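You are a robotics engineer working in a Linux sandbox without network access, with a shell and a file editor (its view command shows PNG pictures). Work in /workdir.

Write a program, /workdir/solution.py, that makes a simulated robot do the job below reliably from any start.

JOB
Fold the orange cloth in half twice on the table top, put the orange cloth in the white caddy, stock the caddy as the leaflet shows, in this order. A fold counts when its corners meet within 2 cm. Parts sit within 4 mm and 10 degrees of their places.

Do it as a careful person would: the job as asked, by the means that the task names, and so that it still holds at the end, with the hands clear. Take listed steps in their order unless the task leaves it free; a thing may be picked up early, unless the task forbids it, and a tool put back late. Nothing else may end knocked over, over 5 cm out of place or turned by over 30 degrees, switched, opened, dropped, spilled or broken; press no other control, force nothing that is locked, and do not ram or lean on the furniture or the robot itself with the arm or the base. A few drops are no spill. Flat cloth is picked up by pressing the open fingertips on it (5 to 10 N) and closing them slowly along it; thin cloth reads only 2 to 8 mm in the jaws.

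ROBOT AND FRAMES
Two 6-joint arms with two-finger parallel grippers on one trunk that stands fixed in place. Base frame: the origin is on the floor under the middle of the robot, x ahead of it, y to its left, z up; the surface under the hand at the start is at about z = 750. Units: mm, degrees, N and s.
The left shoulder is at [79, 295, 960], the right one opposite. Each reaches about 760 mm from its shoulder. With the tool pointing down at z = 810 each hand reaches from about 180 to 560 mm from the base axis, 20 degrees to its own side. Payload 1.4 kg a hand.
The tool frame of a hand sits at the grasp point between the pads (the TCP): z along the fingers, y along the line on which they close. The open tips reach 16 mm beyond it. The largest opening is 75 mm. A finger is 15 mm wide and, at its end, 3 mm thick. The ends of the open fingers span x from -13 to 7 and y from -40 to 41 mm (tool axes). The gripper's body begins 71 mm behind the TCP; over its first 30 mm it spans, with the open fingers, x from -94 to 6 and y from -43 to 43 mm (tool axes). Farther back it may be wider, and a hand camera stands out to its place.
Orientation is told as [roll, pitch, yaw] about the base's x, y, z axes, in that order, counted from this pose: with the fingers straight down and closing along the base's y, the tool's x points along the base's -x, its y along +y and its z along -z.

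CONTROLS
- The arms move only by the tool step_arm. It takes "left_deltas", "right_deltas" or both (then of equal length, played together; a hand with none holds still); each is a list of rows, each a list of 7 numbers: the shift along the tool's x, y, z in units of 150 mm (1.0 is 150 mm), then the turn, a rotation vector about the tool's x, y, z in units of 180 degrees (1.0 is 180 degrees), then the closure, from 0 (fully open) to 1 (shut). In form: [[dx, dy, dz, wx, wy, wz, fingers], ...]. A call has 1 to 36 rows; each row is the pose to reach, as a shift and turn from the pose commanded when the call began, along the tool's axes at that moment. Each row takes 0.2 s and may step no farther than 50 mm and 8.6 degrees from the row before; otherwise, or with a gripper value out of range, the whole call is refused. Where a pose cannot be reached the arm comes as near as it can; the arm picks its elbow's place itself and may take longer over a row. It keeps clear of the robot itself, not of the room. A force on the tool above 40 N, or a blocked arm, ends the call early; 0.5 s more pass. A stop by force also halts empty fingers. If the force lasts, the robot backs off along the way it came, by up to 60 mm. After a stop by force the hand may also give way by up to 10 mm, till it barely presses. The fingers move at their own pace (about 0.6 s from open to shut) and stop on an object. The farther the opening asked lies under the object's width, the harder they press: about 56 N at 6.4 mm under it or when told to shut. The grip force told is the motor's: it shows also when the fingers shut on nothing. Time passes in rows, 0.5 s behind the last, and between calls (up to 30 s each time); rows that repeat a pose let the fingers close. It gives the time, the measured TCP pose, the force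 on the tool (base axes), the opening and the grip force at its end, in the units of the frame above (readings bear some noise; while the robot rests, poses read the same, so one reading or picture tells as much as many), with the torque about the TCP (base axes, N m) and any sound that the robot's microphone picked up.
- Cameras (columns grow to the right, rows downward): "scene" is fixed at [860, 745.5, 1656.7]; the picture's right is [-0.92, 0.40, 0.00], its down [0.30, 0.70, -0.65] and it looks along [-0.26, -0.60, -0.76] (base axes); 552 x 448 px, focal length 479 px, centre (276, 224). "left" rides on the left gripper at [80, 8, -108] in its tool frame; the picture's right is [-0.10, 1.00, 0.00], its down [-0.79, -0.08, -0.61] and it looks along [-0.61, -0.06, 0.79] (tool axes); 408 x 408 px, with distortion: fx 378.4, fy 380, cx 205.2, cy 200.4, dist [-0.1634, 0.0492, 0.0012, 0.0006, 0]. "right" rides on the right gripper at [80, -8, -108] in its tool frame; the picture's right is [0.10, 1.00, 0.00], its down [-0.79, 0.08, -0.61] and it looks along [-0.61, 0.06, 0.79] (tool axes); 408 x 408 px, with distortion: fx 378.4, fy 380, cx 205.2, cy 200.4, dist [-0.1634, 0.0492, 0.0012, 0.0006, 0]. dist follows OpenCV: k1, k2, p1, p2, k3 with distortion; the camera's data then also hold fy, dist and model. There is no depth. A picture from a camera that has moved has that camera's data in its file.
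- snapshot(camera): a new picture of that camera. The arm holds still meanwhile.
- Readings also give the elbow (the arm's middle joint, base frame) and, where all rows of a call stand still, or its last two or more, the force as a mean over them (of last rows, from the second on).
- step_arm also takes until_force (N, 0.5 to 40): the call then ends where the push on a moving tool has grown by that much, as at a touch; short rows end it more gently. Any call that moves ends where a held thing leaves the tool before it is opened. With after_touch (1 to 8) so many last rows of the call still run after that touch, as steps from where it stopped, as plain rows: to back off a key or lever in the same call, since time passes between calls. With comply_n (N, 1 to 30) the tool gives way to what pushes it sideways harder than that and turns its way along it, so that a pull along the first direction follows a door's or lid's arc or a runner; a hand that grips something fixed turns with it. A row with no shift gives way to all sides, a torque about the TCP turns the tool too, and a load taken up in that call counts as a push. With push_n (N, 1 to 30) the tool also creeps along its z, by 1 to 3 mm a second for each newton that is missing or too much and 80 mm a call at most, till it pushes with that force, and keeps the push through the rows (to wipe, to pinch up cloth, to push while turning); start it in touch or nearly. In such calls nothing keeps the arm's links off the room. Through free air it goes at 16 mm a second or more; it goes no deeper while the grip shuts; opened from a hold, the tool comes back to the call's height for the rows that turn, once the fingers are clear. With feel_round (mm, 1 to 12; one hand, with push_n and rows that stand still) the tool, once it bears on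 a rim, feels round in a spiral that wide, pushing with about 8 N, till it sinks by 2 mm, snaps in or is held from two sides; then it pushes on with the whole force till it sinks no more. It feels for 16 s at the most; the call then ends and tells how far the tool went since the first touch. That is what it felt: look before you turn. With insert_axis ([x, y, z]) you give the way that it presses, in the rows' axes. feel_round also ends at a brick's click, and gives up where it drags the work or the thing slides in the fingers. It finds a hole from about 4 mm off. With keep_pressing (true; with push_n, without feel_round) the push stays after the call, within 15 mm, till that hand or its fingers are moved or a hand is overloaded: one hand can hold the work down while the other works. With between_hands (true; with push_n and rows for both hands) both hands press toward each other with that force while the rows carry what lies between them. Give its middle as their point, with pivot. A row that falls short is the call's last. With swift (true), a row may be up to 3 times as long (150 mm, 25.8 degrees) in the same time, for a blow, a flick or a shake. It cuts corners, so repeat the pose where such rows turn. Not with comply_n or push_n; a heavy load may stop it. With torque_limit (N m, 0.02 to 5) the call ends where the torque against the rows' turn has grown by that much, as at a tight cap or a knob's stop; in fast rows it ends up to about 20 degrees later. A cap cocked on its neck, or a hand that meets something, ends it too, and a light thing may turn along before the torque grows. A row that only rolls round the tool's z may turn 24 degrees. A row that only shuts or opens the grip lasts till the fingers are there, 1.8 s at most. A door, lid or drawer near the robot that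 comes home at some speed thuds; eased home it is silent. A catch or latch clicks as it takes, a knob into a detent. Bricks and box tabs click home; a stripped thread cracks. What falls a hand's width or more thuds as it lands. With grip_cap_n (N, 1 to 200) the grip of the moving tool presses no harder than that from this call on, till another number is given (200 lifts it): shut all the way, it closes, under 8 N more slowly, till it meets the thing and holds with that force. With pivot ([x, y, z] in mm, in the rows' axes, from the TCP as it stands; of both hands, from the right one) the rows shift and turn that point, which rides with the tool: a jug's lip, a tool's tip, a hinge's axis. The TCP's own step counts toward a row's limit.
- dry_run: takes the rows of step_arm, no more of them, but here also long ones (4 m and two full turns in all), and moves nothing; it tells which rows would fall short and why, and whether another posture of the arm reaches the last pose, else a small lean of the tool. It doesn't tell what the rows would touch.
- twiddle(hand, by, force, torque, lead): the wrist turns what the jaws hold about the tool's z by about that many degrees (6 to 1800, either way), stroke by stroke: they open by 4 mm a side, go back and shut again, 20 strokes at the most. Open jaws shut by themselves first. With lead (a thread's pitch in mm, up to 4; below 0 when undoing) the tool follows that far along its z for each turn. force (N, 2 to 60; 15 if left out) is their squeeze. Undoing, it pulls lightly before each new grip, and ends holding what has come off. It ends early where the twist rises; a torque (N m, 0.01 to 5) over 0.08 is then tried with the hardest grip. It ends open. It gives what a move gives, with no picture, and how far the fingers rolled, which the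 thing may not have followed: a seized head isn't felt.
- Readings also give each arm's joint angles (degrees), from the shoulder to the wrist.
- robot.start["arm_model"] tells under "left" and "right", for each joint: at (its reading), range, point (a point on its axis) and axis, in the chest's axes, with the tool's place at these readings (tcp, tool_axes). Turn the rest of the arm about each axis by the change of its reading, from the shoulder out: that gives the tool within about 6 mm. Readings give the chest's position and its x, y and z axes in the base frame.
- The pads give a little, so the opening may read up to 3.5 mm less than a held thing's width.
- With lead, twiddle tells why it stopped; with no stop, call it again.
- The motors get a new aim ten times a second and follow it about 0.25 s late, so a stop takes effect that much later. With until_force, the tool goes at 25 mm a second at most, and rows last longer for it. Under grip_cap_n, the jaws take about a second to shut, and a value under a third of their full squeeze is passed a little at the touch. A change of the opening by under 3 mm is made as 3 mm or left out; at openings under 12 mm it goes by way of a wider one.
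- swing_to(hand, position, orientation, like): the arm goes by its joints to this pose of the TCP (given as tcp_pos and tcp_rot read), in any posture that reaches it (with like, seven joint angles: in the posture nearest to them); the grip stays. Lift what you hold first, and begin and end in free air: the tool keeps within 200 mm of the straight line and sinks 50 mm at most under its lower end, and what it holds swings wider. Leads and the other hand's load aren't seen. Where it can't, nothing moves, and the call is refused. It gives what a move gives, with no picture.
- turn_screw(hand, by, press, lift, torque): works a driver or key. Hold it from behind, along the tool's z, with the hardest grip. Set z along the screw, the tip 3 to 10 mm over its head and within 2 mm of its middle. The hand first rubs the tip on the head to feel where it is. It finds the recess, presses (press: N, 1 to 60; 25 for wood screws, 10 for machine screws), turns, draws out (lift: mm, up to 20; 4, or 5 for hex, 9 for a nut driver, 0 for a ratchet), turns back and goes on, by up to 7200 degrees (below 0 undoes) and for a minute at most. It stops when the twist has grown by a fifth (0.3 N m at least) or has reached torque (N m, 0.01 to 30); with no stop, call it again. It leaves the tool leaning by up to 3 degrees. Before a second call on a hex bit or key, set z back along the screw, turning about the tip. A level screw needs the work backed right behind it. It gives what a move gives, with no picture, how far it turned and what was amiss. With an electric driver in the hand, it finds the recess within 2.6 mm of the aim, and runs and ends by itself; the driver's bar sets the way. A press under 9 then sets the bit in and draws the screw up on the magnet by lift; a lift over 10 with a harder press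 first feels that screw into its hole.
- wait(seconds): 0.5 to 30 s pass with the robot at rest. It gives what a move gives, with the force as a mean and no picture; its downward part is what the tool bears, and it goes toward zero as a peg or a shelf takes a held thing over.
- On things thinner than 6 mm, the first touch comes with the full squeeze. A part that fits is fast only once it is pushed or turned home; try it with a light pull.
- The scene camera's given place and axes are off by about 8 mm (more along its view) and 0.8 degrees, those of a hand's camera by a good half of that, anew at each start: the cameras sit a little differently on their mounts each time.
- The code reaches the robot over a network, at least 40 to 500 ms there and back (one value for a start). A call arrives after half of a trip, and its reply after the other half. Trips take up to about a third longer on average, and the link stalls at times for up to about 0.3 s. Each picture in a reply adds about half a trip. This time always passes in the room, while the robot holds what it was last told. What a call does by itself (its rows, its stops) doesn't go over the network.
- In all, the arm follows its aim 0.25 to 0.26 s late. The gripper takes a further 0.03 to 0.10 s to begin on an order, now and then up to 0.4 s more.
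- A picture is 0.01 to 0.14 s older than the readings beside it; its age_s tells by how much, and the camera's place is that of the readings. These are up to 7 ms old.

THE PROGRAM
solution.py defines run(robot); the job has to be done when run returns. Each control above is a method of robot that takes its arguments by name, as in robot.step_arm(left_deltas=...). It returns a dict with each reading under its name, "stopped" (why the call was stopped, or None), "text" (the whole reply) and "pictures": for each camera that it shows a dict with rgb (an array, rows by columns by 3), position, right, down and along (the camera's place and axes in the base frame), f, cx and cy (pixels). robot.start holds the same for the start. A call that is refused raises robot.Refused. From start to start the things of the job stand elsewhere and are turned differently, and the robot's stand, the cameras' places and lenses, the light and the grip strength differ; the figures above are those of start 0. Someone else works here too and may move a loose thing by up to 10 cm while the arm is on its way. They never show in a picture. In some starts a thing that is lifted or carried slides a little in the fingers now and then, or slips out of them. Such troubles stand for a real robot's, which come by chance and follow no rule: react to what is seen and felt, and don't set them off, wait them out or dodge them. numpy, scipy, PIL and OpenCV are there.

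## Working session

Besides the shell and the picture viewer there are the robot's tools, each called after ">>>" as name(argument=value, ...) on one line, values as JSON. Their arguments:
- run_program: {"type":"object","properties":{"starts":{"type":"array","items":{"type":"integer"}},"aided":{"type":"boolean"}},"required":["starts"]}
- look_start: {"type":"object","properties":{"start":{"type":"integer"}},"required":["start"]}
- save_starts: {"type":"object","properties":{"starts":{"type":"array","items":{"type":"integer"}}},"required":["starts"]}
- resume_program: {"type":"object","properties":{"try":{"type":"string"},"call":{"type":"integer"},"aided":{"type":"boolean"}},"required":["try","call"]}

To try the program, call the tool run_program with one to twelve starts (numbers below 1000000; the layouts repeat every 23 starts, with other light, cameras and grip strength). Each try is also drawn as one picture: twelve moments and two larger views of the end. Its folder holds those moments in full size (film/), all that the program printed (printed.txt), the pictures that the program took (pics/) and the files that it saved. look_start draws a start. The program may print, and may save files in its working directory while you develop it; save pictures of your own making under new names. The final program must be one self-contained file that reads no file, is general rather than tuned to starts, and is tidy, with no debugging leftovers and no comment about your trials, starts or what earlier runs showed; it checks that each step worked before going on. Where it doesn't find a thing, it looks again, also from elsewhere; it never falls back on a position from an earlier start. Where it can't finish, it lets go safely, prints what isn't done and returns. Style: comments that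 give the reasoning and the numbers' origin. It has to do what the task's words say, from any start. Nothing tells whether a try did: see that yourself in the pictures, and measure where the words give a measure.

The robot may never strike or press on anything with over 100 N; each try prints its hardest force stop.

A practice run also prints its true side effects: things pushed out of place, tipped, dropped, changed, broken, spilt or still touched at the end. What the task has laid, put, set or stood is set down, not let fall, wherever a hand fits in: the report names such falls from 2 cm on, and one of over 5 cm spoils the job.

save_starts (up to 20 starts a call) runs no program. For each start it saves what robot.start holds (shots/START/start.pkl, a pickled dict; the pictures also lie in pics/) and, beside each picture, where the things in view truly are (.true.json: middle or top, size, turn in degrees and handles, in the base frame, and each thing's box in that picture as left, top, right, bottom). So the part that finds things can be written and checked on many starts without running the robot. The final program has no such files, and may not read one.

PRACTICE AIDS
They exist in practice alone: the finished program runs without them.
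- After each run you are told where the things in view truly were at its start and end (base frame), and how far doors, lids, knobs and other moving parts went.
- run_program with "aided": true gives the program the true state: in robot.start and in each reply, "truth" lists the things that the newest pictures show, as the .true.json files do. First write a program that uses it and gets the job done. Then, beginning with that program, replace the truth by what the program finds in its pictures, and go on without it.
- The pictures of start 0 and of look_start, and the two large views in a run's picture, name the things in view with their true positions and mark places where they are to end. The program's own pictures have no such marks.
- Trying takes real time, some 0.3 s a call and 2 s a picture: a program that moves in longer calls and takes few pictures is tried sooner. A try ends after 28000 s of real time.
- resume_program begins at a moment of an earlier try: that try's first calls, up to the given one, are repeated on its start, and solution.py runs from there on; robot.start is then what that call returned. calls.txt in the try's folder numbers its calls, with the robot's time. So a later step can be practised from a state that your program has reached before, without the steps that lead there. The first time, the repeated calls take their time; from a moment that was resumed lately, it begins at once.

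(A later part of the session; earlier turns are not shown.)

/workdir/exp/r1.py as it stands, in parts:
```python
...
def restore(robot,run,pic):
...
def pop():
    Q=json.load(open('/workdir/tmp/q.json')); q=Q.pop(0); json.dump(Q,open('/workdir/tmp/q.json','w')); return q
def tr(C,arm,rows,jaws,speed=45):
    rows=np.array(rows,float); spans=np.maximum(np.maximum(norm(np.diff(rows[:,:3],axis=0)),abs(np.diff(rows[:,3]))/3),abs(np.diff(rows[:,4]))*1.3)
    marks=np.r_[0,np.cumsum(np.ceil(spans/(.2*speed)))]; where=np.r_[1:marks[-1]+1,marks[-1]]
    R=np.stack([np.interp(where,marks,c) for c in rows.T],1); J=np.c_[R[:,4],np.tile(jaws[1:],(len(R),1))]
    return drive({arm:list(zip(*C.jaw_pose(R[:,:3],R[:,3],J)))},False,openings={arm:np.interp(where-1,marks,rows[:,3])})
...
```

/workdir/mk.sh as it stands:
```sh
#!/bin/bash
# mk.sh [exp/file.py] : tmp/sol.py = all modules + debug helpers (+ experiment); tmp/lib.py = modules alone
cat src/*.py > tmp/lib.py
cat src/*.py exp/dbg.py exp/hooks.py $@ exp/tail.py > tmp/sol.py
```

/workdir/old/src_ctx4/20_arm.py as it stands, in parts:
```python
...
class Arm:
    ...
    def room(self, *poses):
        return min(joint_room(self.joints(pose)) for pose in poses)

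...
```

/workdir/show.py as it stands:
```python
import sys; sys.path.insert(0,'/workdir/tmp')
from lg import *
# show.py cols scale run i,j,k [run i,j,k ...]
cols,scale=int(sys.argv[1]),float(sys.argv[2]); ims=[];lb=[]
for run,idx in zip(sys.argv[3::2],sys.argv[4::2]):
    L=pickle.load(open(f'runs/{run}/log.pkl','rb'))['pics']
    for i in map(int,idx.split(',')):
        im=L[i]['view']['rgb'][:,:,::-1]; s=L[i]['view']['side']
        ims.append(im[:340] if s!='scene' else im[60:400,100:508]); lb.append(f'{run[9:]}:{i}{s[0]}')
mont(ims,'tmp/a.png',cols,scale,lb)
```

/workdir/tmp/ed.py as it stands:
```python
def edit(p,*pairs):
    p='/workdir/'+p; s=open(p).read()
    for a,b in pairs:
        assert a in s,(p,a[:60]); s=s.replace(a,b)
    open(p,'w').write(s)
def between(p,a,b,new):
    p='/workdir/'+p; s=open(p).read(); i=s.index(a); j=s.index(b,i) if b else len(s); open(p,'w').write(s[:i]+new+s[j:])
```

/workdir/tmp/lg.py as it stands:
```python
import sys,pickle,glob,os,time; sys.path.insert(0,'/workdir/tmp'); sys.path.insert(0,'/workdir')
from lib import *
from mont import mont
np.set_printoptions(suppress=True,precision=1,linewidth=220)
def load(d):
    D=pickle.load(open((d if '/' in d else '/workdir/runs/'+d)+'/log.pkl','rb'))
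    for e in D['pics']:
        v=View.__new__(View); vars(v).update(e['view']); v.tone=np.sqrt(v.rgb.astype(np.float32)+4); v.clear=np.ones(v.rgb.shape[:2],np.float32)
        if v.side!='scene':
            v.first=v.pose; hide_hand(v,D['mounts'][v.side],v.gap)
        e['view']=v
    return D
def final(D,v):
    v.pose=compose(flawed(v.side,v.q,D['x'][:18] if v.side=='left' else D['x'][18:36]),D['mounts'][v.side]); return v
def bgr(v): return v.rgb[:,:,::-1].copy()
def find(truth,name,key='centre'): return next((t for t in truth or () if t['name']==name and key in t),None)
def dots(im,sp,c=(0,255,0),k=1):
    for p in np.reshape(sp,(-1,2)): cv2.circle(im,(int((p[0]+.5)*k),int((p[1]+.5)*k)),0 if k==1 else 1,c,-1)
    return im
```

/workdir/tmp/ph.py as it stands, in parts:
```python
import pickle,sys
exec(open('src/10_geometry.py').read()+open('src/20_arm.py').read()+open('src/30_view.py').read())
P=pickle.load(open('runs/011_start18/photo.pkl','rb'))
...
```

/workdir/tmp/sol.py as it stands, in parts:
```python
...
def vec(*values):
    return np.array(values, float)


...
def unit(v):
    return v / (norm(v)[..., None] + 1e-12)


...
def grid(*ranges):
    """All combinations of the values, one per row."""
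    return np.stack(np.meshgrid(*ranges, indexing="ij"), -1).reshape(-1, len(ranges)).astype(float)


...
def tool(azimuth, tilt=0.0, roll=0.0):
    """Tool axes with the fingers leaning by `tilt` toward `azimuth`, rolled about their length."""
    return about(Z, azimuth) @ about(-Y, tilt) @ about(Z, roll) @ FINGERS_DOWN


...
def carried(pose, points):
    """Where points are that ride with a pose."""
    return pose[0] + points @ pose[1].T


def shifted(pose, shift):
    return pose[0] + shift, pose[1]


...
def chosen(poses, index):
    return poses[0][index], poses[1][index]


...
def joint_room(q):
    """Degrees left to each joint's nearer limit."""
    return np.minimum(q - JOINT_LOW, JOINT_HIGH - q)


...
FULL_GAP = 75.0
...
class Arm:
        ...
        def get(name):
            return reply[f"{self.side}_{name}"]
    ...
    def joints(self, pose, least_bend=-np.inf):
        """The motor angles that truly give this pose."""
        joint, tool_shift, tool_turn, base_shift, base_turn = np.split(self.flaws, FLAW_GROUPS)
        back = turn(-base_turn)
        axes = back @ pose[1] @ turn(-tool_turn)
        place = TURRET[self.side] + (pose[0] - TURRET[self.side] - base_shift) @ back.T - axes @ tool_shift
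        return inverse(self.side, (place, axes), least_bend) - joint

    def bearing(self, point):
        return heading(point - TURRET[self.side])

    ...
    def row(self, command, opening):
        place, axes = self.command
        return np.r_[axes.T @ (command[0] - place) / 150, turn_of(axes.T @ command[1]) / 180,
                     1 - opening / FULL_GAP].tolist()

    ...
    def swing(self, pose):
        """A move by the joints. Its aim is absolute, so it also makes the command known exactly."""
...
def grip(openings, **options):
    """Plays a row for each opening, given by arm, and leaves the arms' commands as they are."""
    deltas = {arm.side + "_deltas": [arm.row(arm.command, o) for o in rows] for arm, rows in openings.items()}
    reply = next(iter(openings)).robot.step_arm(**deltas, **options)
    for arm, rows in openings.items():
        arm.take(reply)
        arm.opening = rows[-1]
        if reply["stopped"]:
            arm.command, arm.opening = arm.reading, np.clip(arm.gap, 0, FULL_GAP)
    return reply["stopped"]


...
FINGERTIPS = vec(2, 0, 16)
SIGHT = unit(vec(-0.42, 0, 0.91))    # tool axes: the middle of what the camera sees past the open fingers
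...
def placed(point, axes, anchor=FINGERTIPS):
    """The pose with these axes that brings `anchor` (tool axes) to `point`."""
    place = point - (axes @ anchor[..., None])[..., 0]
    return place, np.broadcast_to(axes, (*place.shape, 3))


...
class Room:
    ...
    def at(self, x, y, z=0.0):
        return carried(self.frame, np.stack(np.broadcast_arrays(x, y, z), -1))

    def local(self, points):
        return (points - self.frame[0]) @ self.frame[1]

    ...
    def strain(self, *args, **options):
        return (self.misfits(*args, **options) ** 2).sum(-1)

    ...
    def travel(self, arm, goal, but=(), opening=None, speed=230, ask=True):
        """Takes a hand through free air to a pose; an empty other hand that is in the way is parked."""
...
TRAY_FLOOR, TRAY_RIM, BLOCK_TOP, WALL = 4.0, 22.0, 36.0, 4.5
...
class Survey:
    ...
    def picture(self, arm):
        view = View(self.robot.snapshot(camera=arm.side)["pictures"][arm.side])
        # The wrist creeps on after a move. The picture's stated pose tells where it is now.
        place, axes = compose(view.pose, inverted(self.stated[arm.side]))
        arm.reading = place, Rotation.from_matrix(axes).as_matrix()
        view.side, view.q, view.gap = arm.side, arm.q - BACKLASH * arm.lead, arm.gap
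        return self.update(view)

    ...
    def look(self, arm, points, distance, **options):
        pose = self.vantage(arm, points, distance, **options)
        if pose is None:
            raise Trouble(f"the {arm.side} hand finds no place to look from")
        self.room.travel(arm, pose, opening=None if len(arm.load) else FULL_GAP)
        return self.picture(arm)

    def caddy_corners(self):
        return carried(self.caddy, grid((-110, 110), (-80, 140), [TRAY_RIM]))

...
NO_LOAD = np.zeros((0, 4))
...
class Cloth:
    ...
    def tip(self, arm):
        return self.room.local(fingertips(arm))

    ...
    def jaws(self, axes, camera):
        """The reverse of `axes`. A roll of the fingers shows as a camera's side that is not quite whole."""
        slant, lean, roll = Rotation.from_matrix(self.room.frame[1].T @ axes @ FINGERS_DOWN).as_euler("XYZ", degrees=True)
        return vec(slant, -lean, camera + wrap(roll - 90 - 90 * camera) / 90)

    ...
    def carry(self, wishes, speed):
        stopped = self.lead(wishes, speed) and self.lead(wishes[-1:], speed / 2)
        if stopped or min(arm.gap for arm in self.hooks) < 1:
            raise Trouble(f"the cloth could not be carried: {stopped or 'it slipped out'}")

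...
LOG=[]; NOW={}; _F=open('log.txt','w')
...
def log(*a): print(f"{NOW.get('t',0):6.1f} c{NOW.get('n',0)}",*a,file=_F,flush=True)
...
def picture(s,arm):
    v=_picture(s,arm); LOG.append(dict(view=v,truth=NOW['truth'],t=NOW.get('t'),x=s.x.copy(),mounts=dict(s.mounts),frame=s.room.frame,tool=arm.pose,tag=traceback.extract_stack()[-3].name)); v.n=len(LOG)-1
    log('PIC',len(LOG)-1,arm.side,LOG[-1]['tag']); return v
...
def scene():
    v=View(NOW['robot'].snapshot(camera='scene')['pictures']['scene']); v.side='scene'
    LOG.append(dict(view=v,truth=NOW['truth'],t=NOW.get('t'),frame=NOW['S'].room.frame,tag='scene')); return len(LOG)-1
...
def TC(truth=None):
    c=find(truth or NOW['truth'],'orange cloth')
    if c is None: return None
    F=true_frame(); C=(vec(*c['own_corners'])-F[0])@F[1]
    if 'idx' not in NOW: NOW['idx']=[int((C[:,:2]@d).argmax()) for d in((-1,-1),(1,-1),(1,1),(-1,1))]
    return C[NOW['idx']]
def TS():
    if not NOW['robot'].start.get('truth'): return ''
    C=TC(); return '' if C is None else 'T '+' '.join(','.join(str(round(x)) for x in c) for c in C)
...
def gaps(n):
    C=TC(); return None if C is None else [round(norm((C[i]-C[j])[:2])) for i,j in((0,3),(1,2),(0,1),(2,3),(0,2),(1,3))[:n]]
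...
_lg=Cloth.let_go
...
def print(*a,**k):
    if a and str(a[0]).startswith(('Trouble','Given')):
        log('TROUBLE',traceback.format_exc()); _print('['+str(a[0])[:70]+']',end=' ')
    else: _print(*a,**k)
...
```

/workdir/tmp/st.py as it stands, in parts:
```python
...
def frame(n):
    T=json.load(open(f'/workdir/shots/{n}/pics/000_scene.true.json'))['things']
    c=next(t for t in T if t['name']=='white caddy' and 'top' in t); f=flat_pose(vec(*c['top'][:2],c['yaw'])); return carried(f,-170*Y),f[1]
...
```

```bash
cd /workdir; sed -n 110,258p src/50_survey.py | grep -n "def " ; sed -n '/def vantage/,/def begin/p' src/50_survey.py; cat exp/dbg.py | head -80; for s in 2507 2514 2526 2511; do grep -B1 "## scoop True" runs/043_start$s/log.txt | tail -2; grep "STATE scooped" runs/043_start$s/log.txt | tail -1; done
```

```text
1:    def fuse(self, view, misses, noise, limit):
17:    def see_caddy(self, view, search):
18:        def expected(x):
21:        def misses(x):
32:    def see_edge(self, view, search=15, slant=3):
33:        def misses(x):
45:    def vantage(self, arm, points, distance, earlier=(), but=(), slope=-Z):
72:    def look(self, arm, points, distance, **options):
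79:    def caddy_corners(self):
82:    def search_views(self):
91:    def calibrate(self, arm, views=()):
105:    def find_caddy(self):
128:    def begin(self):
    def vantage(self, arm, points, distance, earlier=(), but=(), slope=-Z):
        """A pose from which the camera has the points in sight from about that far and along `slope`, and
        from another side than in the `earlier` views. None if there is none."""
        target, mount = points.mean(0), self.mounts[arm.side]
        turns = grid(range(-45, 46, 15), range(-35, 66, 10), range(-100, 101, 20), (1, 1.2, 1.5, 1.9, 2.4))
        axes = tool(arm.bearing(target) + turns[:, 0], turns[:, 1], turns[:, 2])
        poses = placed(target, axes, mount[0] + SIGHT * distance * turns[:, 3:])
        q, sight = arm.joints(poses), axes @ SIGHT
        lens = View(self.robot.start["pictures"][arm.side])
        hide_hand(lens, mount, FULL_GAP)
        lens.clear = cv2.erode(lens.clear, np.ones((25, 25)), borderValue=0)
        hidden = ~lens.shows(lens.project((points - poses[0][:, None]) @ axes, mount))
        cost = 6 * hidden.mean(1) + 2 * np.log(turns[:, 3]) + 3 * (1 - sight @ slope) + abs(q - arm.q).max(1) / 120
        cost += 1000 * (joint_room(q).min(1) < 6) + 30 * np.maximum(sight[:, 2] + 0.7, 0)
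        for view in earlier:
            cost += 2 * np.exp(-(norm(sight - unit(target - view.pose[0])) / 0.35) ** 2)
            cost += np.exp(-((q[:, 5] - view.q[5]) / 40) ** 2) * (view.side == arm.side)
        for name, balls in self.room.things.items():
            if name not in but:    # things that stand in the line of sight
                offsets = balls[:, :3] - target
                before = -sight @ offsets.T
                cost += 2 * ((before > 0) & (norm(offsets) ** 2 - before ** 2 < (balls[:, 3] + 15) ** 2)).any(1)
        best = np.argsort(cost)[:400]
        strain = self.room.strain(arm, chosen(poses, best), FULL_GAP, (self.room.other(arm).side,), margin=25)
        index = (cost[best] + strain).argmin()
        return chosen(poses, best[index]) if strain[index] < 10 and cost[best[index]] < 1000 else None

    def look(self, arm, points, distance, **options):
        pose = self.vantage(arm, points, distance, **options)
        if pose is None:
            raise Trouble(f"the {arm.side} hand finds no place to look from")
        self.room.travel(arm, pose, opening=None if len(arm.load) else FULL_GAP)
        return self.picture(arm)

    def caddy_corners(self):
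        return carried(self.caddy, grid((-110, 110), (-80, 140), [TRAY_RIM]))

    def search_views(self):
        """The scene camera's picture, in which the arms may hide much, then each hand's from high up."""
        yield View(self.robot.snapshot(camera="scene")["pictures"]["scene"])
        views = []
        for side, bearing in (*[("left", b) for b in (0, 35, 10, -35, 20, -15)], *[("right", b) for b in (10, -35, 40)]):
            spot = at_height(TURRET[side] + 600 * toward(bearing), TABLE_Z)
            views.append(self.look(self.arms[side], spot[None], 560, earlier=views[-2:]))
            yield views[-1]

    def calibrate(self, arm, views=()):
        """Looks at the caddy from several sides. Returns whether three of the pictures agree on it."""
        views, known = list(views), (self.x.copy(), self.cov.copy())
        for count in (3, 4, 5):
            while len(views) < count:
                views.append(self.look(arm, self.caddy_corners(), 320, earlier=views))
            self.mounts[arm.side] = true_mount(views, self.stated[arm.side])
            for first in range(count):    # a poor fit in the picture taken first would bar the others
                if sum(self.see_caddy(view, 48) for view in views[first:] + views[:first]) >= 3:
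                    return True
                self.x, self.cov = copy.deepcopy(known)
                self.publish()
        return False

    def find_caddy(self):
        """Follows each hint with closer looks. Returns the arm that has recognised the caddy."""
        loosely = np.diag(vec(40, 40, 10) ** 2)
        for view in self.search_views():
            (score, spot), views = spot_caddy(view), []
            # In full view the caddy scores over 0.7. Half hidden it scores about 0.5, as other things do,
            # so a weak hint is checked from farther off.
            while len(views) < 3 and score > (0.5 if hasattr(view, "side") else 0.62):
                self.guess(self.CADDY, spot, loosely)
                arm = min(self.arms.values(), key=lambda arm: norm(TURRET[arm.side][:2] - spot[:2]))
                pose = self.vantage(arm, self.caddy_corners(), 320 if score > 0.68 else 440, views)
                if pose is None:
                    break
                self.room.travel(arm, pose)
                view = self.picture(arm)
                views.append(view)
                score, spot = spot_caddy(view)
                if score > 0.68:
                    self.guess(self.CADDY, spot, loosely)
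                    if self.calibrate(arm, [view]):
                        return arm
        raise Trouble("the caddy was not found")

    def begin(self):


# ---- development only
import pickle, os, time, traceback
np.set_printoptions(suppress=True,precision=1,linewidth=220)
LOG=[]; NOW={}; _F=open('log.txt','w')
START=int(os.getcwd().split('start')[-1]) if 'start' in os.getcwd() else int(os.environ.get('K',0))
def log(*a): print(f"{NOW.get('t',0):6.1f} c{NOW.get('n',0)}",*a,file=_F,flush=True)
def extra(r): return ' '.join(l for l in r['text'].split('\n') if not l.startswith(('left_','right_','chest','time_s','stopped','truth','left joints','right joints')))[:200]
class Spy:
    def __init__(s,r): s.r=r; s.start=r.start; s.Refused=r.Refused; NOW['robot']=s; NOW['truth']=r.start.get('truth')
    def __getattr__(s,n):
        def f(**k):
            o=getattr(s.r,n)(**k); NOW['t']=o.get('time_s',NOW.get('t',0)); NOW['n']=NOW.get('n',0)+1; NOW['reply']=o
            if n=='snapshot': NOW['truth']=o.get('truth')
            return o
        return f
def loc(p): 
    r=NOW['S'].room
    return p if r.frame is None else r.local(p)
_drive=drive
def drive(paths,free=True,**o):
    s=_drive(paths,free,**o)
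    for a,p in paths.items():
        log('  go',a.side[0],len(p),loc(fingertips(a)),'e',a.pose[0]-p[-1][0],turn_of(a.pose[1]@p[-1][1].T),'F',a.force,'gap',a.gap,s or '',extra(NOW['reply']) if s else '')
    return s
_grip=grip
def grip(o,**k):
    s=_grip(o,**k); log('  grip',[(a.side[0],round(r[-1],1),a.gap) for a,r in o.items()],k or '',s or ''); return s
_init=Survey.__init__
def init(s,*a): NOW['S']=s; _init(s,*a)
Survey.__init__=init
_picture=Survey.picture
def picture(s,arm):
    v=_picture(s,arm); LOG.append(dict(view=v,truth=NOW['truth'],t=NOW.get('t'),x=s.x.copy(),mounts=dict(s.mounts),frame=s.room.frame,tool=arm.pose,tag=traceback.extract_stack()[-3].name)); v.n=len(LOG)-1
    log('PIC',len(LOG)-1,arm.side,LOG[-1]['tag']); return v
Survey.picture=picture
def scene():
    v=View(NOW['robot'].snapshot(camera='scene')['pictures']['scene']); v.side='scene'
    LOG.append(dict(view=v,truth=NOW['truth'],t=NOW.get('t'),frame=NOW['S'].room.frame,tag='scene')); return len(LOG)-1
def traced(cls,name,show=lambda r:r):
    f=getattr(cls,name)
    def g(*a,**k):
        t=time.process_time(); r=f(*a,**k); log(name,show(r),f'{time.process_time()-t:.2f}s'); return r
    setattr(cls,name,g)
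traced(Survey,'see_caddy'); traced(Survey,'see_edge'); traced(Room,'route',lambda r:(len(r[0]),round(r[1],1))); traced(Survey,'vantage',lambda r:r is not None)
def find(truth,name,key='centre'):
    return next((t for t in truth or () if t['name']==name and key in t),None)
def save():
    out=[dict(e,view={k:x for k,x in vars(e['view']).items() if k not in('tone','clear')}) for e in LOG]
    S=NOW.get('S')
    pickle.dump(dict(pics=out,start=NOW['robot'].start.get('truth'),x=S and S.x,cov=S and S.cov,mounts=S and S.mounts,frame=S and S.room.frame),open('log.pkl','wb'))
 371.3 c158   grip [('l', 0, 8.7)] {'grip_cap_n': 200} 
 371.3 c158 ## scoop True [('l', -1, array([ 50., -20.,   1.]), 8.7, array([193. ,   0.1,  23.4]), array([-46.5, -13.7]))]
 371.3 c159 STATE scooped 46 T 146,-15,26 142,-10,35 148,-15,43 139,-17,16
 280.6 c144   grip [('l', 0, 8.4)] {'grip_cap_n': 200} 
 280.6 c144 ## scoop True [('l', -1, array([ 50., -30.,   1.]), 8.4, array([187.1,   2.5,  24.4]), array([-46.3, -18.1]))]
 280.6 c145 STATE scooped 48 T 139,-3,36 141,-6,46 142,-16,53 136,-15,24
 249.7 c124   grip [('l', 0, 8.0)] {'grip_cap_n': 200} 
 249.7 c124 ## scoop True [('l', -1, array([ 50., -20.,   1.]), 8.0, array([178. ,   3. ,  24.8]), array([-44.2, -18.8]))]
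 249.7 c125 STATE scooped 40 T 138,-6,31 128,-5,38 131,-5,43 134,-12,24
 282.7 c136   grip [('l', 0, 8.4)] {'grip_cap_n': 200} 
 282.7 c136 ## scoop True [('l', -1, array([ 50., -10.,   1.]), 8.4, array([180.6,   0.2,  24.5]), array([-45.2, -19.3]))]
 282.7 c137 STATE scooped 43 T 142,-7,28 124,-10,35 129,-15,43 138,-15,24
```

```bash
cd /workdir/tmp; cat > e44.py <<'EOF'
from ed import *
edit('src/20_arm.py',("1 - opening / FULL_GAP].tolist()","np.clip(1 - opening / FULL_GAP, 0, 1)].tolist()"),
("arm.command, arm.opening = arm.reading, np.clip(arm.gap, 0, FULL_GAP)","arm.command, arm.opening = arm.reading, arm.gap"))
EOF
python e44.py; cd ..; cat > exp/r2.py <<'EOF'
exec(open('/workdir/exp/r1.py').read().split('def tr(')[0])
def side_view(S,arm,target,slope,dist):
    mount=S.mounts[arm.side]
    turns=grid(range(-90,91,15),range(-35,86,10),range(-180,181,20))
    axes=tool(arm.bearing(target)+turns[:,0],turns[:,1],turns[:,2]); poses=placed(target,axes,mount[0]+SIGHT*dist)
    q=arm.joints(poses); cost=10*(1-(axes@SIGHT)@slope)+1000*(joint_room(q).min(1)<6)+0.3*(1+(axes@mount[1][:,1])[:,2])
    b=np.argsort(cost)[:300]; i=b[(cost[b]+S.room.strain(arm,chosen(poses,b),75,('left',),margin=20)).argmin()]
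    S.room.travel(arm,chosen(poses,i),opening=75,ask=False)
def run(robot):
    q=pop(); S,C=restore(robot,q['run'],q['pic']); C.layers=4; arm=S.arms['left']; R=S.arms['right']; jaws=vec(*q['jaws']); arm.load=vec((*FINGERTIPS,3))
    S.room.things['kit']=np.c_[S.room.at(*grid((440,500,560,620),(60,130,200)).T,60),np.full(12,75)]
    arm.swing(shifted(arm.pose,3*Z)); C.hooks[arm]=vec(-45,-16); R.swing(shifted(R.pose,3*Z))
    place=S.room.local(carried(S.caddy,vec(q.get('x',-16),q['y'],TRAY_FLOOR+12)))
    x=C.tip(arm)[0]
    def ax(sl): return C.axes(np.r_[sl,jaws[1:]])
    C.carry([{arm:(p,C.axes(jaws))} for p in ((x,2,45),(x,10,135))],70)
    W=q['way']
    C.carry([{arm:(place+W[0][0][:3],ax(W[0][0][3]))}],110)
    if q.get('see'): side_view(S,R,S.room.at(0,190,60),unit(S.room.frame[1]@(-1,-0.15,-0.25)),330)
    def show(tag):
        if q.get('see'): S.picture(R); scene()
        else: S.picture(arm)
        log('STATE',tag,len(LOG)-1,TS())
    show('hung')
    for rows in W[1:]:
        C.carry([{arm:(place+r[:3],ax(r[3]))} for r in rows],q.get('speed',55)); show('row')
    t=C.tip(arm); T0=TC()
    if 'go' in q: exec(q['go'])
    else: _lg(C,{arm:jaws[2]},35)
    show('free'); S.picture(arm); T=TC(); o=[3,0,1,2]
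    print(q.get('v'),'tip',t.round(),'laid',(T0[3]-t).round(),'free',(T[3]-t).round(),'z',T[o,2].round(),'dy',(T[o,1]-T[3,1])[1:].round(),'dx',(T[o,0]-T[3,0])[1:].round(),max(gaps(6)))
    if q.get('top'): S.look(arm,S.caddy_corners(),300)
EOF
./mk.sh exp/r2.py; cp tmp/sol.py solution.py
python - <<'EOF'
import json
json.dump([dict(run='043_start2514',pic=48,jaws=[50,-30,1],y=-28,see=1,v='old',way=[[[0,76,122,45]],[[0,62,95,45]],[[0,43,68,45]],[[0,24,42,45]],[[0,0,0,45]]])],open('/workdir/tmp/q.json','w'))
EOF
```

```text
(no output)
```

>>> resume_program(try="043_start2514", call=145, aided=true)

```text
start 2514: the program ran to its end; ended at 306 s after 23 calls; force stops 0; side effects: none; picture: runs/044_start2514/film.png
truly, at the start (base frame, mm): orange cloth middle [549.0, 127.0, 754.0], its own corners [[557.0, 301.0, 754.0], [375.0, 132.0, 753.0], [553.0, -38.0, 753.0], [708.0, 111.0, 753.0]], 98% lying open; table top top [920.0, 72.0, 750.0], turned -45.0 degrees; white caddy top [759.0, 316.0, 754.0], turned -135.0 degrees; sealed blue spray middle [251.0, -78.0, 766.0], turned 121.0 degrees; small refill bottle middle [365.0, -24.0, 800.0], turned 66.0 degrees; small water bottle middle [318.0, 21.0, 800.0], turned 43.0 degrees; orange funnel middle [461.0, -35.0, 787.0], turned 46.0 degrees; neck brush middle [389.0, -107.0, 812.0], turned -59.0 degrees; bottle carton lid middle [604.0, -421.0, 878.0], turned to -0.0 degrees (shut 0.0, open 150.0); wiping cloth middle [465.0, -237.0, 760.0], its own corners [[475.0, -184.0, 753.0], [583.0, -213.0, 753.0], [516.0, -281.0, 760.0], [332.0, -229.0, 767.0]], 65% lying open; kit board middle [388.0, -32.0, 769.0], turned -149.0 degrees; bottle carton middle [612.0, -414.0, 814.0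], turned -45.0 degrees
truly, at the end (base frame, mm): orange cloth middle [770.0, 313.0, 769.0], its own corners [[778.0, 386.0, 764.0], [774.0, 392.0, 767.0], [759.0, 393.0, 768.0], [779.0, 392.0, 757.0]], 26% lying open; table top top [920.0, 72.0, 750.0], turned -45.0 degrees; sealed blue spray middle [251.0, -78.0, 766.0], turned 121.0 degrees; small water bottle middle [318.0, 21.0, 800.0], turned 43.0 degrees; white caddy middle [779.0, 296.0, 768.0], turned -135.0 degrees; small funnel middle [700.0, 28.0, 784.0], turned -45.0 degrees; sponge middle [615.0, -64.0, 766.0]; black spray button middle [776.0, -66.0, 863.0], slid to -0.0 (shut 0.0, open 6.0); sprayer middle [776.0, -66.0, 806.0], turned -5.0 degrees; spray bottle middle [776.0, -66.0, 798.0], turned -5.0 degrees; kit board middle [388.0, -32.0, 769.0], turned -149.0 degrees; caddy leaflet middle [1038.0, 125.0, 883.0], turned -121.0 degrees; white spray button middle [810.0, -141.0, 863.0], slid to -0.0 (shut 0.0, open 6.0); sprayer middle [810.0, -141.0, 806.0], turned -115.0 degrees; spray bottle middle [810.0, -141.0, 798.0], turned -115.0 degrees; drip tray middle [824.0, -131.0, 759.0], turned -45.0 degrees
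truly, parts that move: bottle carton lid turns from 0 (shut) to 150 (open) degrees: -0 at the start, -0 to -0 on the way, -0 at the end; black spray button slides from 0 (shut) to 6 (open) mm: -0 at the start, -0 to -0 on the way, -0 at the end; white spray button slides from 0 (shut) to 6 (open) mm: -0 at the start, -0 to -0 on the way, -0 at the end
old tip [-17. 150.  29.] laid [-48. -14.   2.] free [-51. -20. -22.] z [ 7. 14. 17. 18.] dy [  4.  -4. -15.] dx [ 5.  4. 13.] 20
```

```bash
cd /workdir; grep "STATE\| go " runs/044_start2514/log.txt | cut -c1-170; python show.py 4 1 044_start2514 0,2,4,6,8,10,12,1,3,5,7,9
```

```text
 284.8 c3   go l 10 [188.1   8.1 132.6] e [-0.7  1.8 -2.3] [0.4 0.5 0.4] F [ 0.5 -0.3 -1.4] gap 8.4  
 288.9 c4   go l 17 [-12.2 213.6 128.1] e [-4.6  1.4 -9.2] [-0.1  2.6  0.7] F [-4.6 -1.1  0.4] gap 8.4  
 294.5 c5   go r 25 [166.4 119.3 119.2] e [-6.   1.5 -2.2] [-0.7  1.1  0.1] F [-3.6 -3.1  0.2] gap 74.9  
 294.5 c7 STATE hung 1 T -59,209,144 -57,204,154 -55,191,158 -63,205,137
 296.1 c8   go l 4 [-13.6 200.4 107. ] e [-3.1  1.9 -3.6] [-0.9  1.9  0.5] F [-0.4 -0.5  0.8] gap 8.4  
 296.1 c10 STATE row 3 T -59,199,119 -57,193,129 -57,181,133 -64,194,112
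 298.0 c11   go l 6 [-10.8 186.   73.4] e [ -1.8  -3.  -10.5] [-0.2  0.3 -0.8] F [-3.1  0.8  0. ] gap 8.4  
 298.0 c13 STATE row 5 T -56,183,85 -54,180,97 -53,169,102 -61,174,76
 299.8 c14   go l 5 [-13.2 170.   59.8] e [ 1.8 -3.6  1.6] [-0.4 -0.8 -0.6] F [ 4.2  1.3 -0.9] gap 8.4  
 299.8 c16 STATE row 7 T -59,169,72 -58,164,83 -57,154,88 -64,157,58
 302.0 c17   go l 7 [-16.6 150.3  28.7] e [ 6.9 -4.1 12.2] [-0.8 -2.5 -0.8] F [-5.1 -0.7  1.3] gap 8.4  
 302.0 c19 STATE row 9 T -60,145,42 -59,146,54 -58,136,59 -65,136,31
 305.6 c20   go l 13 [-12.5 117.8  87.8] e [-3.9  0.2 -7.3] [ 0.3  1.4 -0. ] F [ 0.8  0.6 -0.7] gap 56.6  
 305.6 c22 STATE free 11 T -63,134,14 -64,127,17 -54,116,18 -68,130,7
```

View /workdir/tmp/a.png

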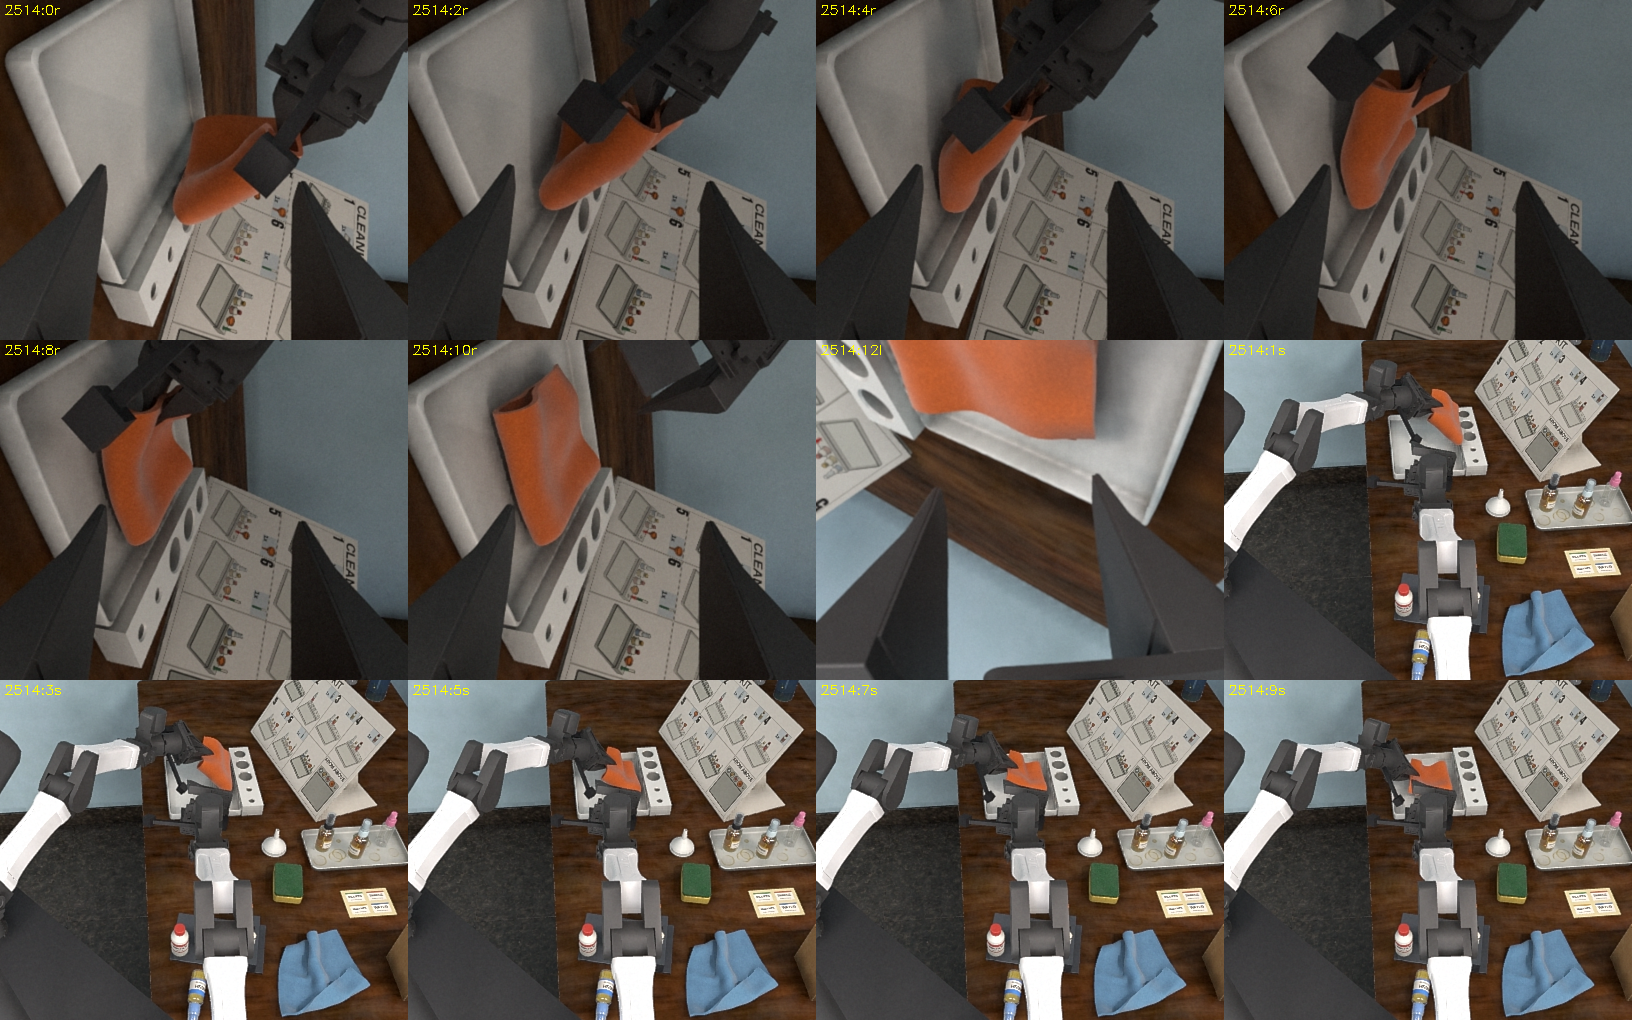

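```bash
cd /workdir; cat > tmp/mkq.py <<'EOF'
import json,sys
ST={2507:('043_start2507',46,[50,-20,1]),2514:('043_start2514',48,[50,-30,1]),2526:('043_start2526',40,[50,-20,1]),2511:('043_start2511',43,[50,-10,1]),2490:('042_start2490',39,[45,10,-1]),2487:('042_start2487',41,[50,-20,1])}
def Q(*items):
    json.dump([dict(run=ST[s][0],pic=ST[s][1],jaws=ST[s][2],**v) for s,v in items],open('/workdir/tmp/q.json','w'))
EOF
cd tmp; python - <<'EOF'
from mkq import *
T=dict(v='T',y=-45,way=[[[0,88,122,45]],[[0,85,88,45],[0,45,72,45],[0,12,45,45],[0,-14,20,45],[0,0,0,45]]])
Q(*[(s,T) for s in (2514,2507,2526,2490)])
EOF
```

```text
(no output)
```

>>> resume_program(try="043_start2514", call=145, aided=true)

```text
start 2514: the program ran to its end; ended at 297 s after 10 calls; force stops 0; side effects: none; picture: runs/045_start2514/film.png
truly, at the start (base frame, mm): orange cloth middle [549.0, 127.0, 754.0], its own corners [[557.0, 301.0, 754.0], [375.0, 132.0, 753.0], [553.0, -38.0, 753.0], [708.0, 111.0, 753.0]], 98% lying open; table top top [920.0, 72.0, 750.0], turned -45.0 degrees; white caddy top [759.0, 316.0, 754.0], turned -135.0 degrees; sealed blue spray middle [251.0, -78.0, 766.0], turned 121.0 degrees; small refill bottle middle [365.0, -24.0, 800.0], turned 66.0 degrees; small water bottle middle [318.0, 21.0, 800.0], turned 43.0 degrees; orange funnel middle [461.0, -35.0, 787.0], turned 46.0 degrees; neck brush middle [389.0, -107.0, 812.0], turned -59.0 degrees; bottle carton lid middle [604.0, -421.0, 878.0], turned to -0.0 degrees (shut 0.0, open 150.0); wiping cloth middle [465.0, -237.0, 760.0], its own corners [[475.0, -184.0, 753.0], [583.0, -213.0, 753.0], [516.0, -281.0, 760.0], [332.0, -229.0, 767.0]], 65% lying open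; kit board middle [388.0, -32.0, 769.0], turned -149.0 degrees; bottle carton middle [612.0, -414.0, 814.0], turned -45.0 degrees
truly, at the end (base frame, mm): orange cloth middle [750.0, 333.0, 768.0], its own corners [[762.0, 408.0, 763.0], [757.0, 414.0, 768.0], [742.0, 416.0, 770.0], [755.0, 415.0, 757.0]], 27% lying open; table top top [920.0, 72.0, 750.0], turned -45.0 degrees; white caddy top [759.0, 316.0, 754.0], turned -135.0 degrees; sealed blue spray middle [251.0, -78.0, 766.0], turned 121.0 degrees; small refill bottle middle [365.0, -24.0, 800.0], turned 66.0 degrees; small water bottle middle [318.0, 21.0, 800.0], turned 43.0 degrees; orange funnel middle [461.0, -35.0, 787.0], turned 46.0 degrees; neck brush middle [389.0, -107.0, 812.0], turned -59.0 degrees; white caddy middle [779.0, 296.0, 768.0], turned -135.0 degrees; small funnel middle [700.0, 28.0, 784.0], turned -45.0 degrees; bottle carton lid middle [604.0, -421.0, 878.0], turned to -0.0 degrees (shut 0.0, open 150.0); caddy leaflet middle [1038.0, 125.0, 883.0], turned -121.0 degrees; wiping cloth middle [465.0, -237.0, 760.0], its own corners [[475.0, -184.0, 753.0], [583.0, -213.0, 753.0], [516.0, -281.0, 760.0], [332.0, -229.0, 767.0]], 65% lying open; bottle carton middle [612.0, -414.0, 814.0], turned -45.0 degrees; sprayer middle [776.0, -66.0, 806.0], turned -5.0 degrees; black spray button middle [776.0, -66.0, 863.0], slid to -0.0 (shut 0.0, open 6.0)
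truly, parts that move: bottle carton lid turns from 0 (shut) to 150 (open) degrees: -0 at the start, -0 to -0 on the way, -0 at the end; black spray button slides from 0 (shut) to 6 (open) mm: -0 at the start, -0 to -0 on the way, -0 at the end
T tip [-17. 126.  29.] laid [-47. -21.  -3.] free [-50. -29. -22.] z [ 7. 13. 18. 20.] dy [ 10.   2. -10.] dx [ 0. -1.  8.] 22
```

>>> resume_program(try="043_start2507", call=159, aided=true)

```text
start 2507: the program ran to its end; ended at 392 s after 10 calls; force stops 0; side effects: none; picture: runs/046_start2507/film.png
truly, at the start (base frame, mm): orange cloth middle [488.0, 83.0, 754.0], its own corners [[494.0, 257.0, 754.0], [314.0, 86.0, 753.0], [494.0, -81.0, 753.0], [648.0, 70.0, 753.0]], 97% lying open; table top top [885.0, 37.0, 750.0], turned -45.0 degrees; white caddy top [723.0, 281.0, 754.0], turned -135.0 degrees; sealed blue spray middle [315.0, 48.0, 814.0], turned -55.0 degrees; small refill bottle middle [352.0, -32.0, 800.0], turned -54.0 degrees; small water bottle middle [290.0, -35.0, 800.0], turned -44.0 degrees; orange funnel middle [390.0, -91.0, 787.0], turned -54.0 degrees; neck brush middle [336.0, -130.0, 812.0], turned -54.0 degrees; wiping cloth middle [429.0, -272.0, 760.0], its own corners [[439.0, -219.0, 753.0], [548.0, -248.0, 753.0], [481.0, -316.0, 760.0], [297.0, -264.0, 767.0]], 65% lying open; bottle carton lid middle [569.0, -457.0, 878.0], turned to -0.0 degrees (shut 0.0, open 150.0); kit board middle [329.0, -55.0, 769.0], turned -144.0 degrees; bottle carton middle [576.0, -449.0, 814.0], turned -45.0 degrees; sponge middle [580.0, -99.0, 766.0]; small funnel middle [665.0, -7.0, 784.0], turned -45.0 degrees
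truly, at the end (base frame, mm): orange cloth middle [716.0, 307.0, 769.0], its own corners [[717.0, 382.0, 763.0], [720.0, 385.0, 768.0], [707.0, 386.0, 772.0], [707.0, 394.0, 763.0]], 26% lying open; white caddy top [723.0, 281.0, 754.0], turned -135.0 degrees; sealed blue spray middle [270.0, -208.0, 808.0], turned -55.0 degrees; small refill bottle middle [352.0, -32.0, 800.0], turned -54.0 degrees; small water bottle middle [290.0, -35.0, 800.0], turned -44.0 degrees; orange funnel middle [390.0, -91.0, 787.0], turned -54.0 degrees; neck brush middle [336.0, -130.0, 812.0], turned -54.0 degrees; white caddy middle [743.0, 262.0, 768.0], turned -135.0 degrees; bottle carton lid middle [569.0, -457.0, 878.0], turned to -0.0 degrees (shut 0.0, open 150.0); wiping cloth middle [429.0, -272.0, 760.0], its own corners [[439.0, -219.0, 753.0], [548.0, -248.0, 753.0], [481.0, -316.0, 760.0], [297.0, -264.0, 767.0]], 65% lying open; small funnel middle [665.0, -7.0, 784.0], turned -45.0 degrees; bottle carton middle [576.0, -449.0, 814.0], turned -45.0 degrees; caddy leaflet middle [992.0, 92.0, 883.0], turned -138.0 degrees
truly, parts that move: bottle carton lid turns from 0 (shut) to 150 (open) degrees: -0 at the start, -0 to -0 on the way, -0 at the end; black spray button slides from 0 (shut) to 6 (open) mm: -0 at the start, -0 to -0 on the way, -0 at the end; white spray button slides from 0 (shut) to 6 (open) mm: -0 at the start, -0 to -0 on the way, -0 at the end
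T tip [-23. 124.  27.] laid [-49. -17.   1.] free [-45. -45. -14.] z [13. 13. 18. 22.] dy [16. 16.  6.] dx [ 1. -3.  6.] 16
```

>>> resume_program(try="043_start2526", call=125, aided=true)

```text
start 2526: the program ran to its end; ended at 266 s after 10 calls; force stops 0; side effects: none; picture: runs/047_start2526/film.png
truly, at the start (base frame, mm): orange cloth middle [499.0, -45.0, 754.0], its own corners [[507.0, 129.0, 754.0], [324.0, -39.0, 753.0], [502.0, -210.0, 753.0], [658.0, -61.0, 753.0]], 98% lying open; table top top [885.0, -105.0, 750.0], turned -45.0 degrees; white caddy top [723.0, 139.0, 754.0], turned -135.0 degrees; sealed blue spray middle [342.0, -245.0, 814.0], turned 96.0 degrees; small refill bottle middle [280.0, -201.0, 800.0], turned -169.0 degrees; small water bottle middle [304.0, -123.0, 800.0], turned 76.0 degrees; orange funnel middle [376.0, -161.0, 787.0], turned -3.0 degrees; neck brush middle [375.0, -286.0, 812.0], turned -42.0 degrees; kit board middle [353.0, -214.0, 769.0], turned -132.0 degrees; wiping cloth middle [429.0, -414.0, 760.0], its own corners [[439.0, -360.0, 753.0], [548.0, -390.0, 753.0], [480.0, -458.0, 760.0], [297.0, -405.0, 767.0]], 65% lying open; sponge middle [580.0, -240.0, 766.0]; small funnel middle [665.0, -148.0, 784.0], turned -45.0 degrees; black spray button middle [740.0, -243.0, 863.0], slid to -0.0 (shut 0.0, open 6.0); label middle [635.0, -404.0, 751.0], turned -45.0 degrees; sprayer middle [740.0, -243.0, 806.0], turned -5.0 degrees; label middle [659.0, -380.0, 751.0], turned -45.0 degrees
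truly, at the end (base frame, mm): orange cloth middle [716.0, 152.0, 769.0], its own corners [[721.0, 228.0, 763.0], [732.0, 232.0, 767.0], [724.0, 230.0, 772.0], [714.0, 237.0, 757.0]], 26% lying open; table top top [885.0, -105.0, 750.0], turned -45.0 degrees; white caddy top [723.0, 139.0, 754.0], turned -135.0 degrees; sealed blue spray middle [342.0, -245.0, 814.0], turned 96.0 degrees; small water bottle middle [258.0, -291.0, 794.0], turned 146.0 degrees; neck brush middle [375.0, -286.0, 812.0], turned -42.0 degrees; white caddy middle [743.0, 119.0, 768.0], turned -135.0 degrees; wiping cloth middle [429.0, -414.0, 760.0], its own corners [[439.0, -360.0, 753.0], [548.0, -390.0, 753.0], [480.0, -458.0, 760.0], [297.0, -405.0, 767.0]], 65% lying open; kit board middle [353.0, -214.0, 769.0], turned -132.0 degrees; bottle carton lid middle [569.0, -598.0, 878.0], turned to -0.0 degrees (shut 0.0, open 150.0); bottle carton middle [576.0, -590.0, 814.0], turned -45.0 degrees; caddy leaflet middle [1015.0, -66.0, 883.0], turned -136.0 degrees
truly, parts that move: black spray button slides from 0 (shut) to 6 (open) mm: -0 at the start, -0 to -0 on the way, -0 at the end; bottle carton lid turns from 0 (shut) to 150 (open) degrees: -0 at the start, -0 to -0 on the way, -0 at the end; white spray button slides from 0 (shut) to 6 (open) mm: -0 at the start, -0 to -0 on the way, -0 at the end
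T tip [-20. 127.  27.] laid [-41. -16.   3.] free [-43. -33. -20.] z [ 7. 13. 17. 22.] dy [11. 16. 12.] dx [ 1. -9. -2.] 19
```

>>> resume_program(try="042_start2490", call=121, aided=true)

```text
start 2490: the program ran to its end; ended at 278 s after 10 calls; force stops 0; side effects: none; picture: runs/048_start2490/film.png
truly, at the start (base frame, mm): orange cloth middle [478.0, -71.0, 754.0], its own corners [[350.0, 47.0, 754.0], [361.0, -201.0, 753.0], [605.0, -175.0, 753.0], [592.0, 41.0, 753.0]], 98% lying open; white caddy top [513.0, 210.0, 754.0], turned -90.0 degrees; sealed blue spray middle [421.0, -174.0, 770.0], turned -22.0 degrees; small refill bottle middle [478.0, -268.0, 800.0], turned 135.0 degrees; small water bottle middle [395.0, -330.0, 800.0], turned -136.0 degrees; orange funnel middle [543.0, -312.0, 787.0], turned -12.0 degrees; neck brush middle [529.0, -376.0, 812.0], turned -12.0 degrees; kit board middle [474.0, -325.0, 769.0], turned -102.0 degrees; white caddy middle [541.0, 210.0, 768.0], turned -90.0 degrees
truly, at the end (base frame, mm): orange cloth middle [498.0, 216.0, 770.0], its own corners [[440.0, 271.0, 764.0], [455.0, 269.0, 769.0], [457.0, 274.0, 772.0], [426.0, 268.0, 757.0]], 27% lying open; white caddy top [513.0, 210.0, 754.0], turned -90.0 degrees; sealed blue spray middle [433.0, -421.0, 808.0], turned -157.0 degrees; small refill bottle middle [478.0, -268.0, 800.0], turned 135.0 degrees; small water bottle middle [395.0, -330.0, 800.0], turned -136.0 degrees; orange funnel middle [543.0, -312.0, 787.0], turned -12.0 degrees; neck brush middle [529.0, -376.0, 812.0], turned -12.0 degrees; white caddy middle [541.0, 210.0, 768.0], turned -90.0 degrees; caddy leaflet middle [790.0, 240.0,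 883.0], turned -89.0 degrees; small funnel middle [675.0, -35.0, 784.0], turned 0.0 degrees; kit board middle [474.0, -325.0, 769.0], turned -102.0 degrees
truly, parts that move: black spray button slides from 0 (shut) to 6 (open) mm: -0 at the start, -0 to -0 on the way, -0 at the end
T tip [-11. 130.  18.] laid [-25. -34.  -3.] free [-47. -47. -11.] z [ 7. 14. 19. 22.] dy [14. 29. 31.] dx [-3. -1. -6.] 32
```

```bash
cd /workdir; python - <<'EOF'
import re
s=open('exp/r2.py').read()
s=s.replace("    t=C.tip(arm); T0=TC()","    if 'last' in q:\n        arm.load=NO_LOAD\n        for r in q['last']: C.carry([{arm:(place+r[:3],ax(r[3]))}],40)\n        show('low')\n    t=C.tip(arm); T0=TC()")
s=s.replace("print(q.get('v'),'tip',t.round(),","print(q.get('v'),'tip',t.round(),'dy0',(T0[o,1]-T0[3,1])[1:].round(),")
open('exp/r2.py','w').write(s)
EOF
./mk.sh exp/r2.py; cp tmp/sol.py solution.py; cd tmp; python - <<'EOF'
from mkq import *
T=dict(v='low',y=-45,way=[[[0,88,122,45]],[[0,85,88,45],[0,45,72,45],[0,15,42,45],[0,0,8,45]]],last=[[0,0,-11,45]])
Q(*[(s,T) for s in (2514,2507,2526,2490)])
EOF
```

```text
(no output)
```

>>> resume_program(try="043_start2514", call=145, aided=true)

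```text
start 2514: the program ran to its end; ended at 298 s after 12 calls; force stops 0; side effects: none; picture: runs/049_start2514/film.png
truly, at the start (base frame, mm): orange cloth middle [549.0, 127.0, 754.0], its own corners [[557.0, 301.0, 754.0], [375.0, 132.0, 753.0], [553.0, -38.0, 753.0], [708.0, 111.0, 753.0]], 98% lying open; table top top [920.0, 72.0, 750.0], turned -45.0 degrees; white caddy top [759.0, 316.0, 754.0], turned -135.0 degrees; sealed blue spray middle [251.0, -78.0, 766.0], turned 121.0 degrees; small refill bottle middle [365.0, -24.0, 800.0], turned 66.0 degrees; small water bottle middle [318.0, 21.0, 800.0], turned 43.0 degrees; orange funnel middle [461.0, -35.0, 787.0], turned 46.0 degrees; neck brush middle [389.0, -107.0, 812.0], turned -59.0 degrees; bottle carton lid middle [604.0, -421.0, 878.0], turned to -0.0 degrees (shut 0.0, open 150.0); wiping cloth middle [465.0, -237.0, 760.0], its own corners [[475.0, -184.0, 753.0], [583.0, -213.0, 753.0], [516.0, -281.0, 760.0], [332.0, -229.0, 767.0]], 65% lying open; kit board middle [388.0, -32.0, 769.0], turned -149.0 degrees; bottle carton middle [612.0, -414.0, 814.0], turned -45.0 degrees
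truly, at the end (base frame, mm): orange cloth middle [759.0, 325.0, 768.0], its own corners [[765.0, 400.0, 763.0], [760.0, 406.0, 768.0], [746.0, 408.0, 770.0], [762.0, 406.0, 757.0]], 27% lying open; table top top [920.0, 72.0, 750.0], turned -45.0 degrees; white caddy top [759.0, 316.0, 754.0], turned -135.0 degrees; sealed blue spray middle [251.0, -78.0, 766.0], turned 121.0 degrees; small refill bottle middle [365.0, -24.0, 800.0], turned 66.0 degrees; small water bottle middle [318.0, 21.0, 800.0], turned 43.0 degrees; orange funnel middle [461.0, -35.0, 787.0], turned 46.0 degrees; neck brush middle [389.0, -107.0, 812.0], turned -59.0 degrees; white caddy middle [779.0, 296.0, 768.0], turned -135.0 degrees; small funnel middle [700.0, 28.0, 784.0], turned -45.0 degrees; caddy leaflet middle [1038.0, 125.0, 883.0], turned -121.0 degrees; bottle carton lid middle [604.0, -421.0, 878.0], turned to -0.0 degrees (shut 0.0, open 150.0); wiping cloth middle [465.0, -237.0, 760.0], its own corners [[475.0, -184.0, 753.0], [583.0, -213.0, 753.0], [516.0, -281.0, 760.0], [332.0, -229.0, 767.0]], 65% lying open; bottle carton middle [612.0, -414.0, 814.0], turned -45.0 degrees; sprayer middle [776.0, -66.0, 806.0], turned -5.0 degrees; black spray button middle [776.0, -66.0, 863.0], slid to -0.0 (shut 0.0, open 6.0)
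truly, parts that move: bottle carton lid turns from 0 (shut) to 150 (open) degrees: -0 at the start, -0 to -0 on the way, -0 at the end; black spray button slides from 0 (shut) to 6 (open) mm: -0 at the start, -0 to -0 on the way, -0 at the end
low tip [-17. 133.  24.] dy0 [18. 17. 10.] laid [-45. -22.  -4.] free [-49. -25. -17.] z [ 7. 13. 18. 20.] dy [  6.  -1. -13.] dx [ 2.  1. 10.] 21
```

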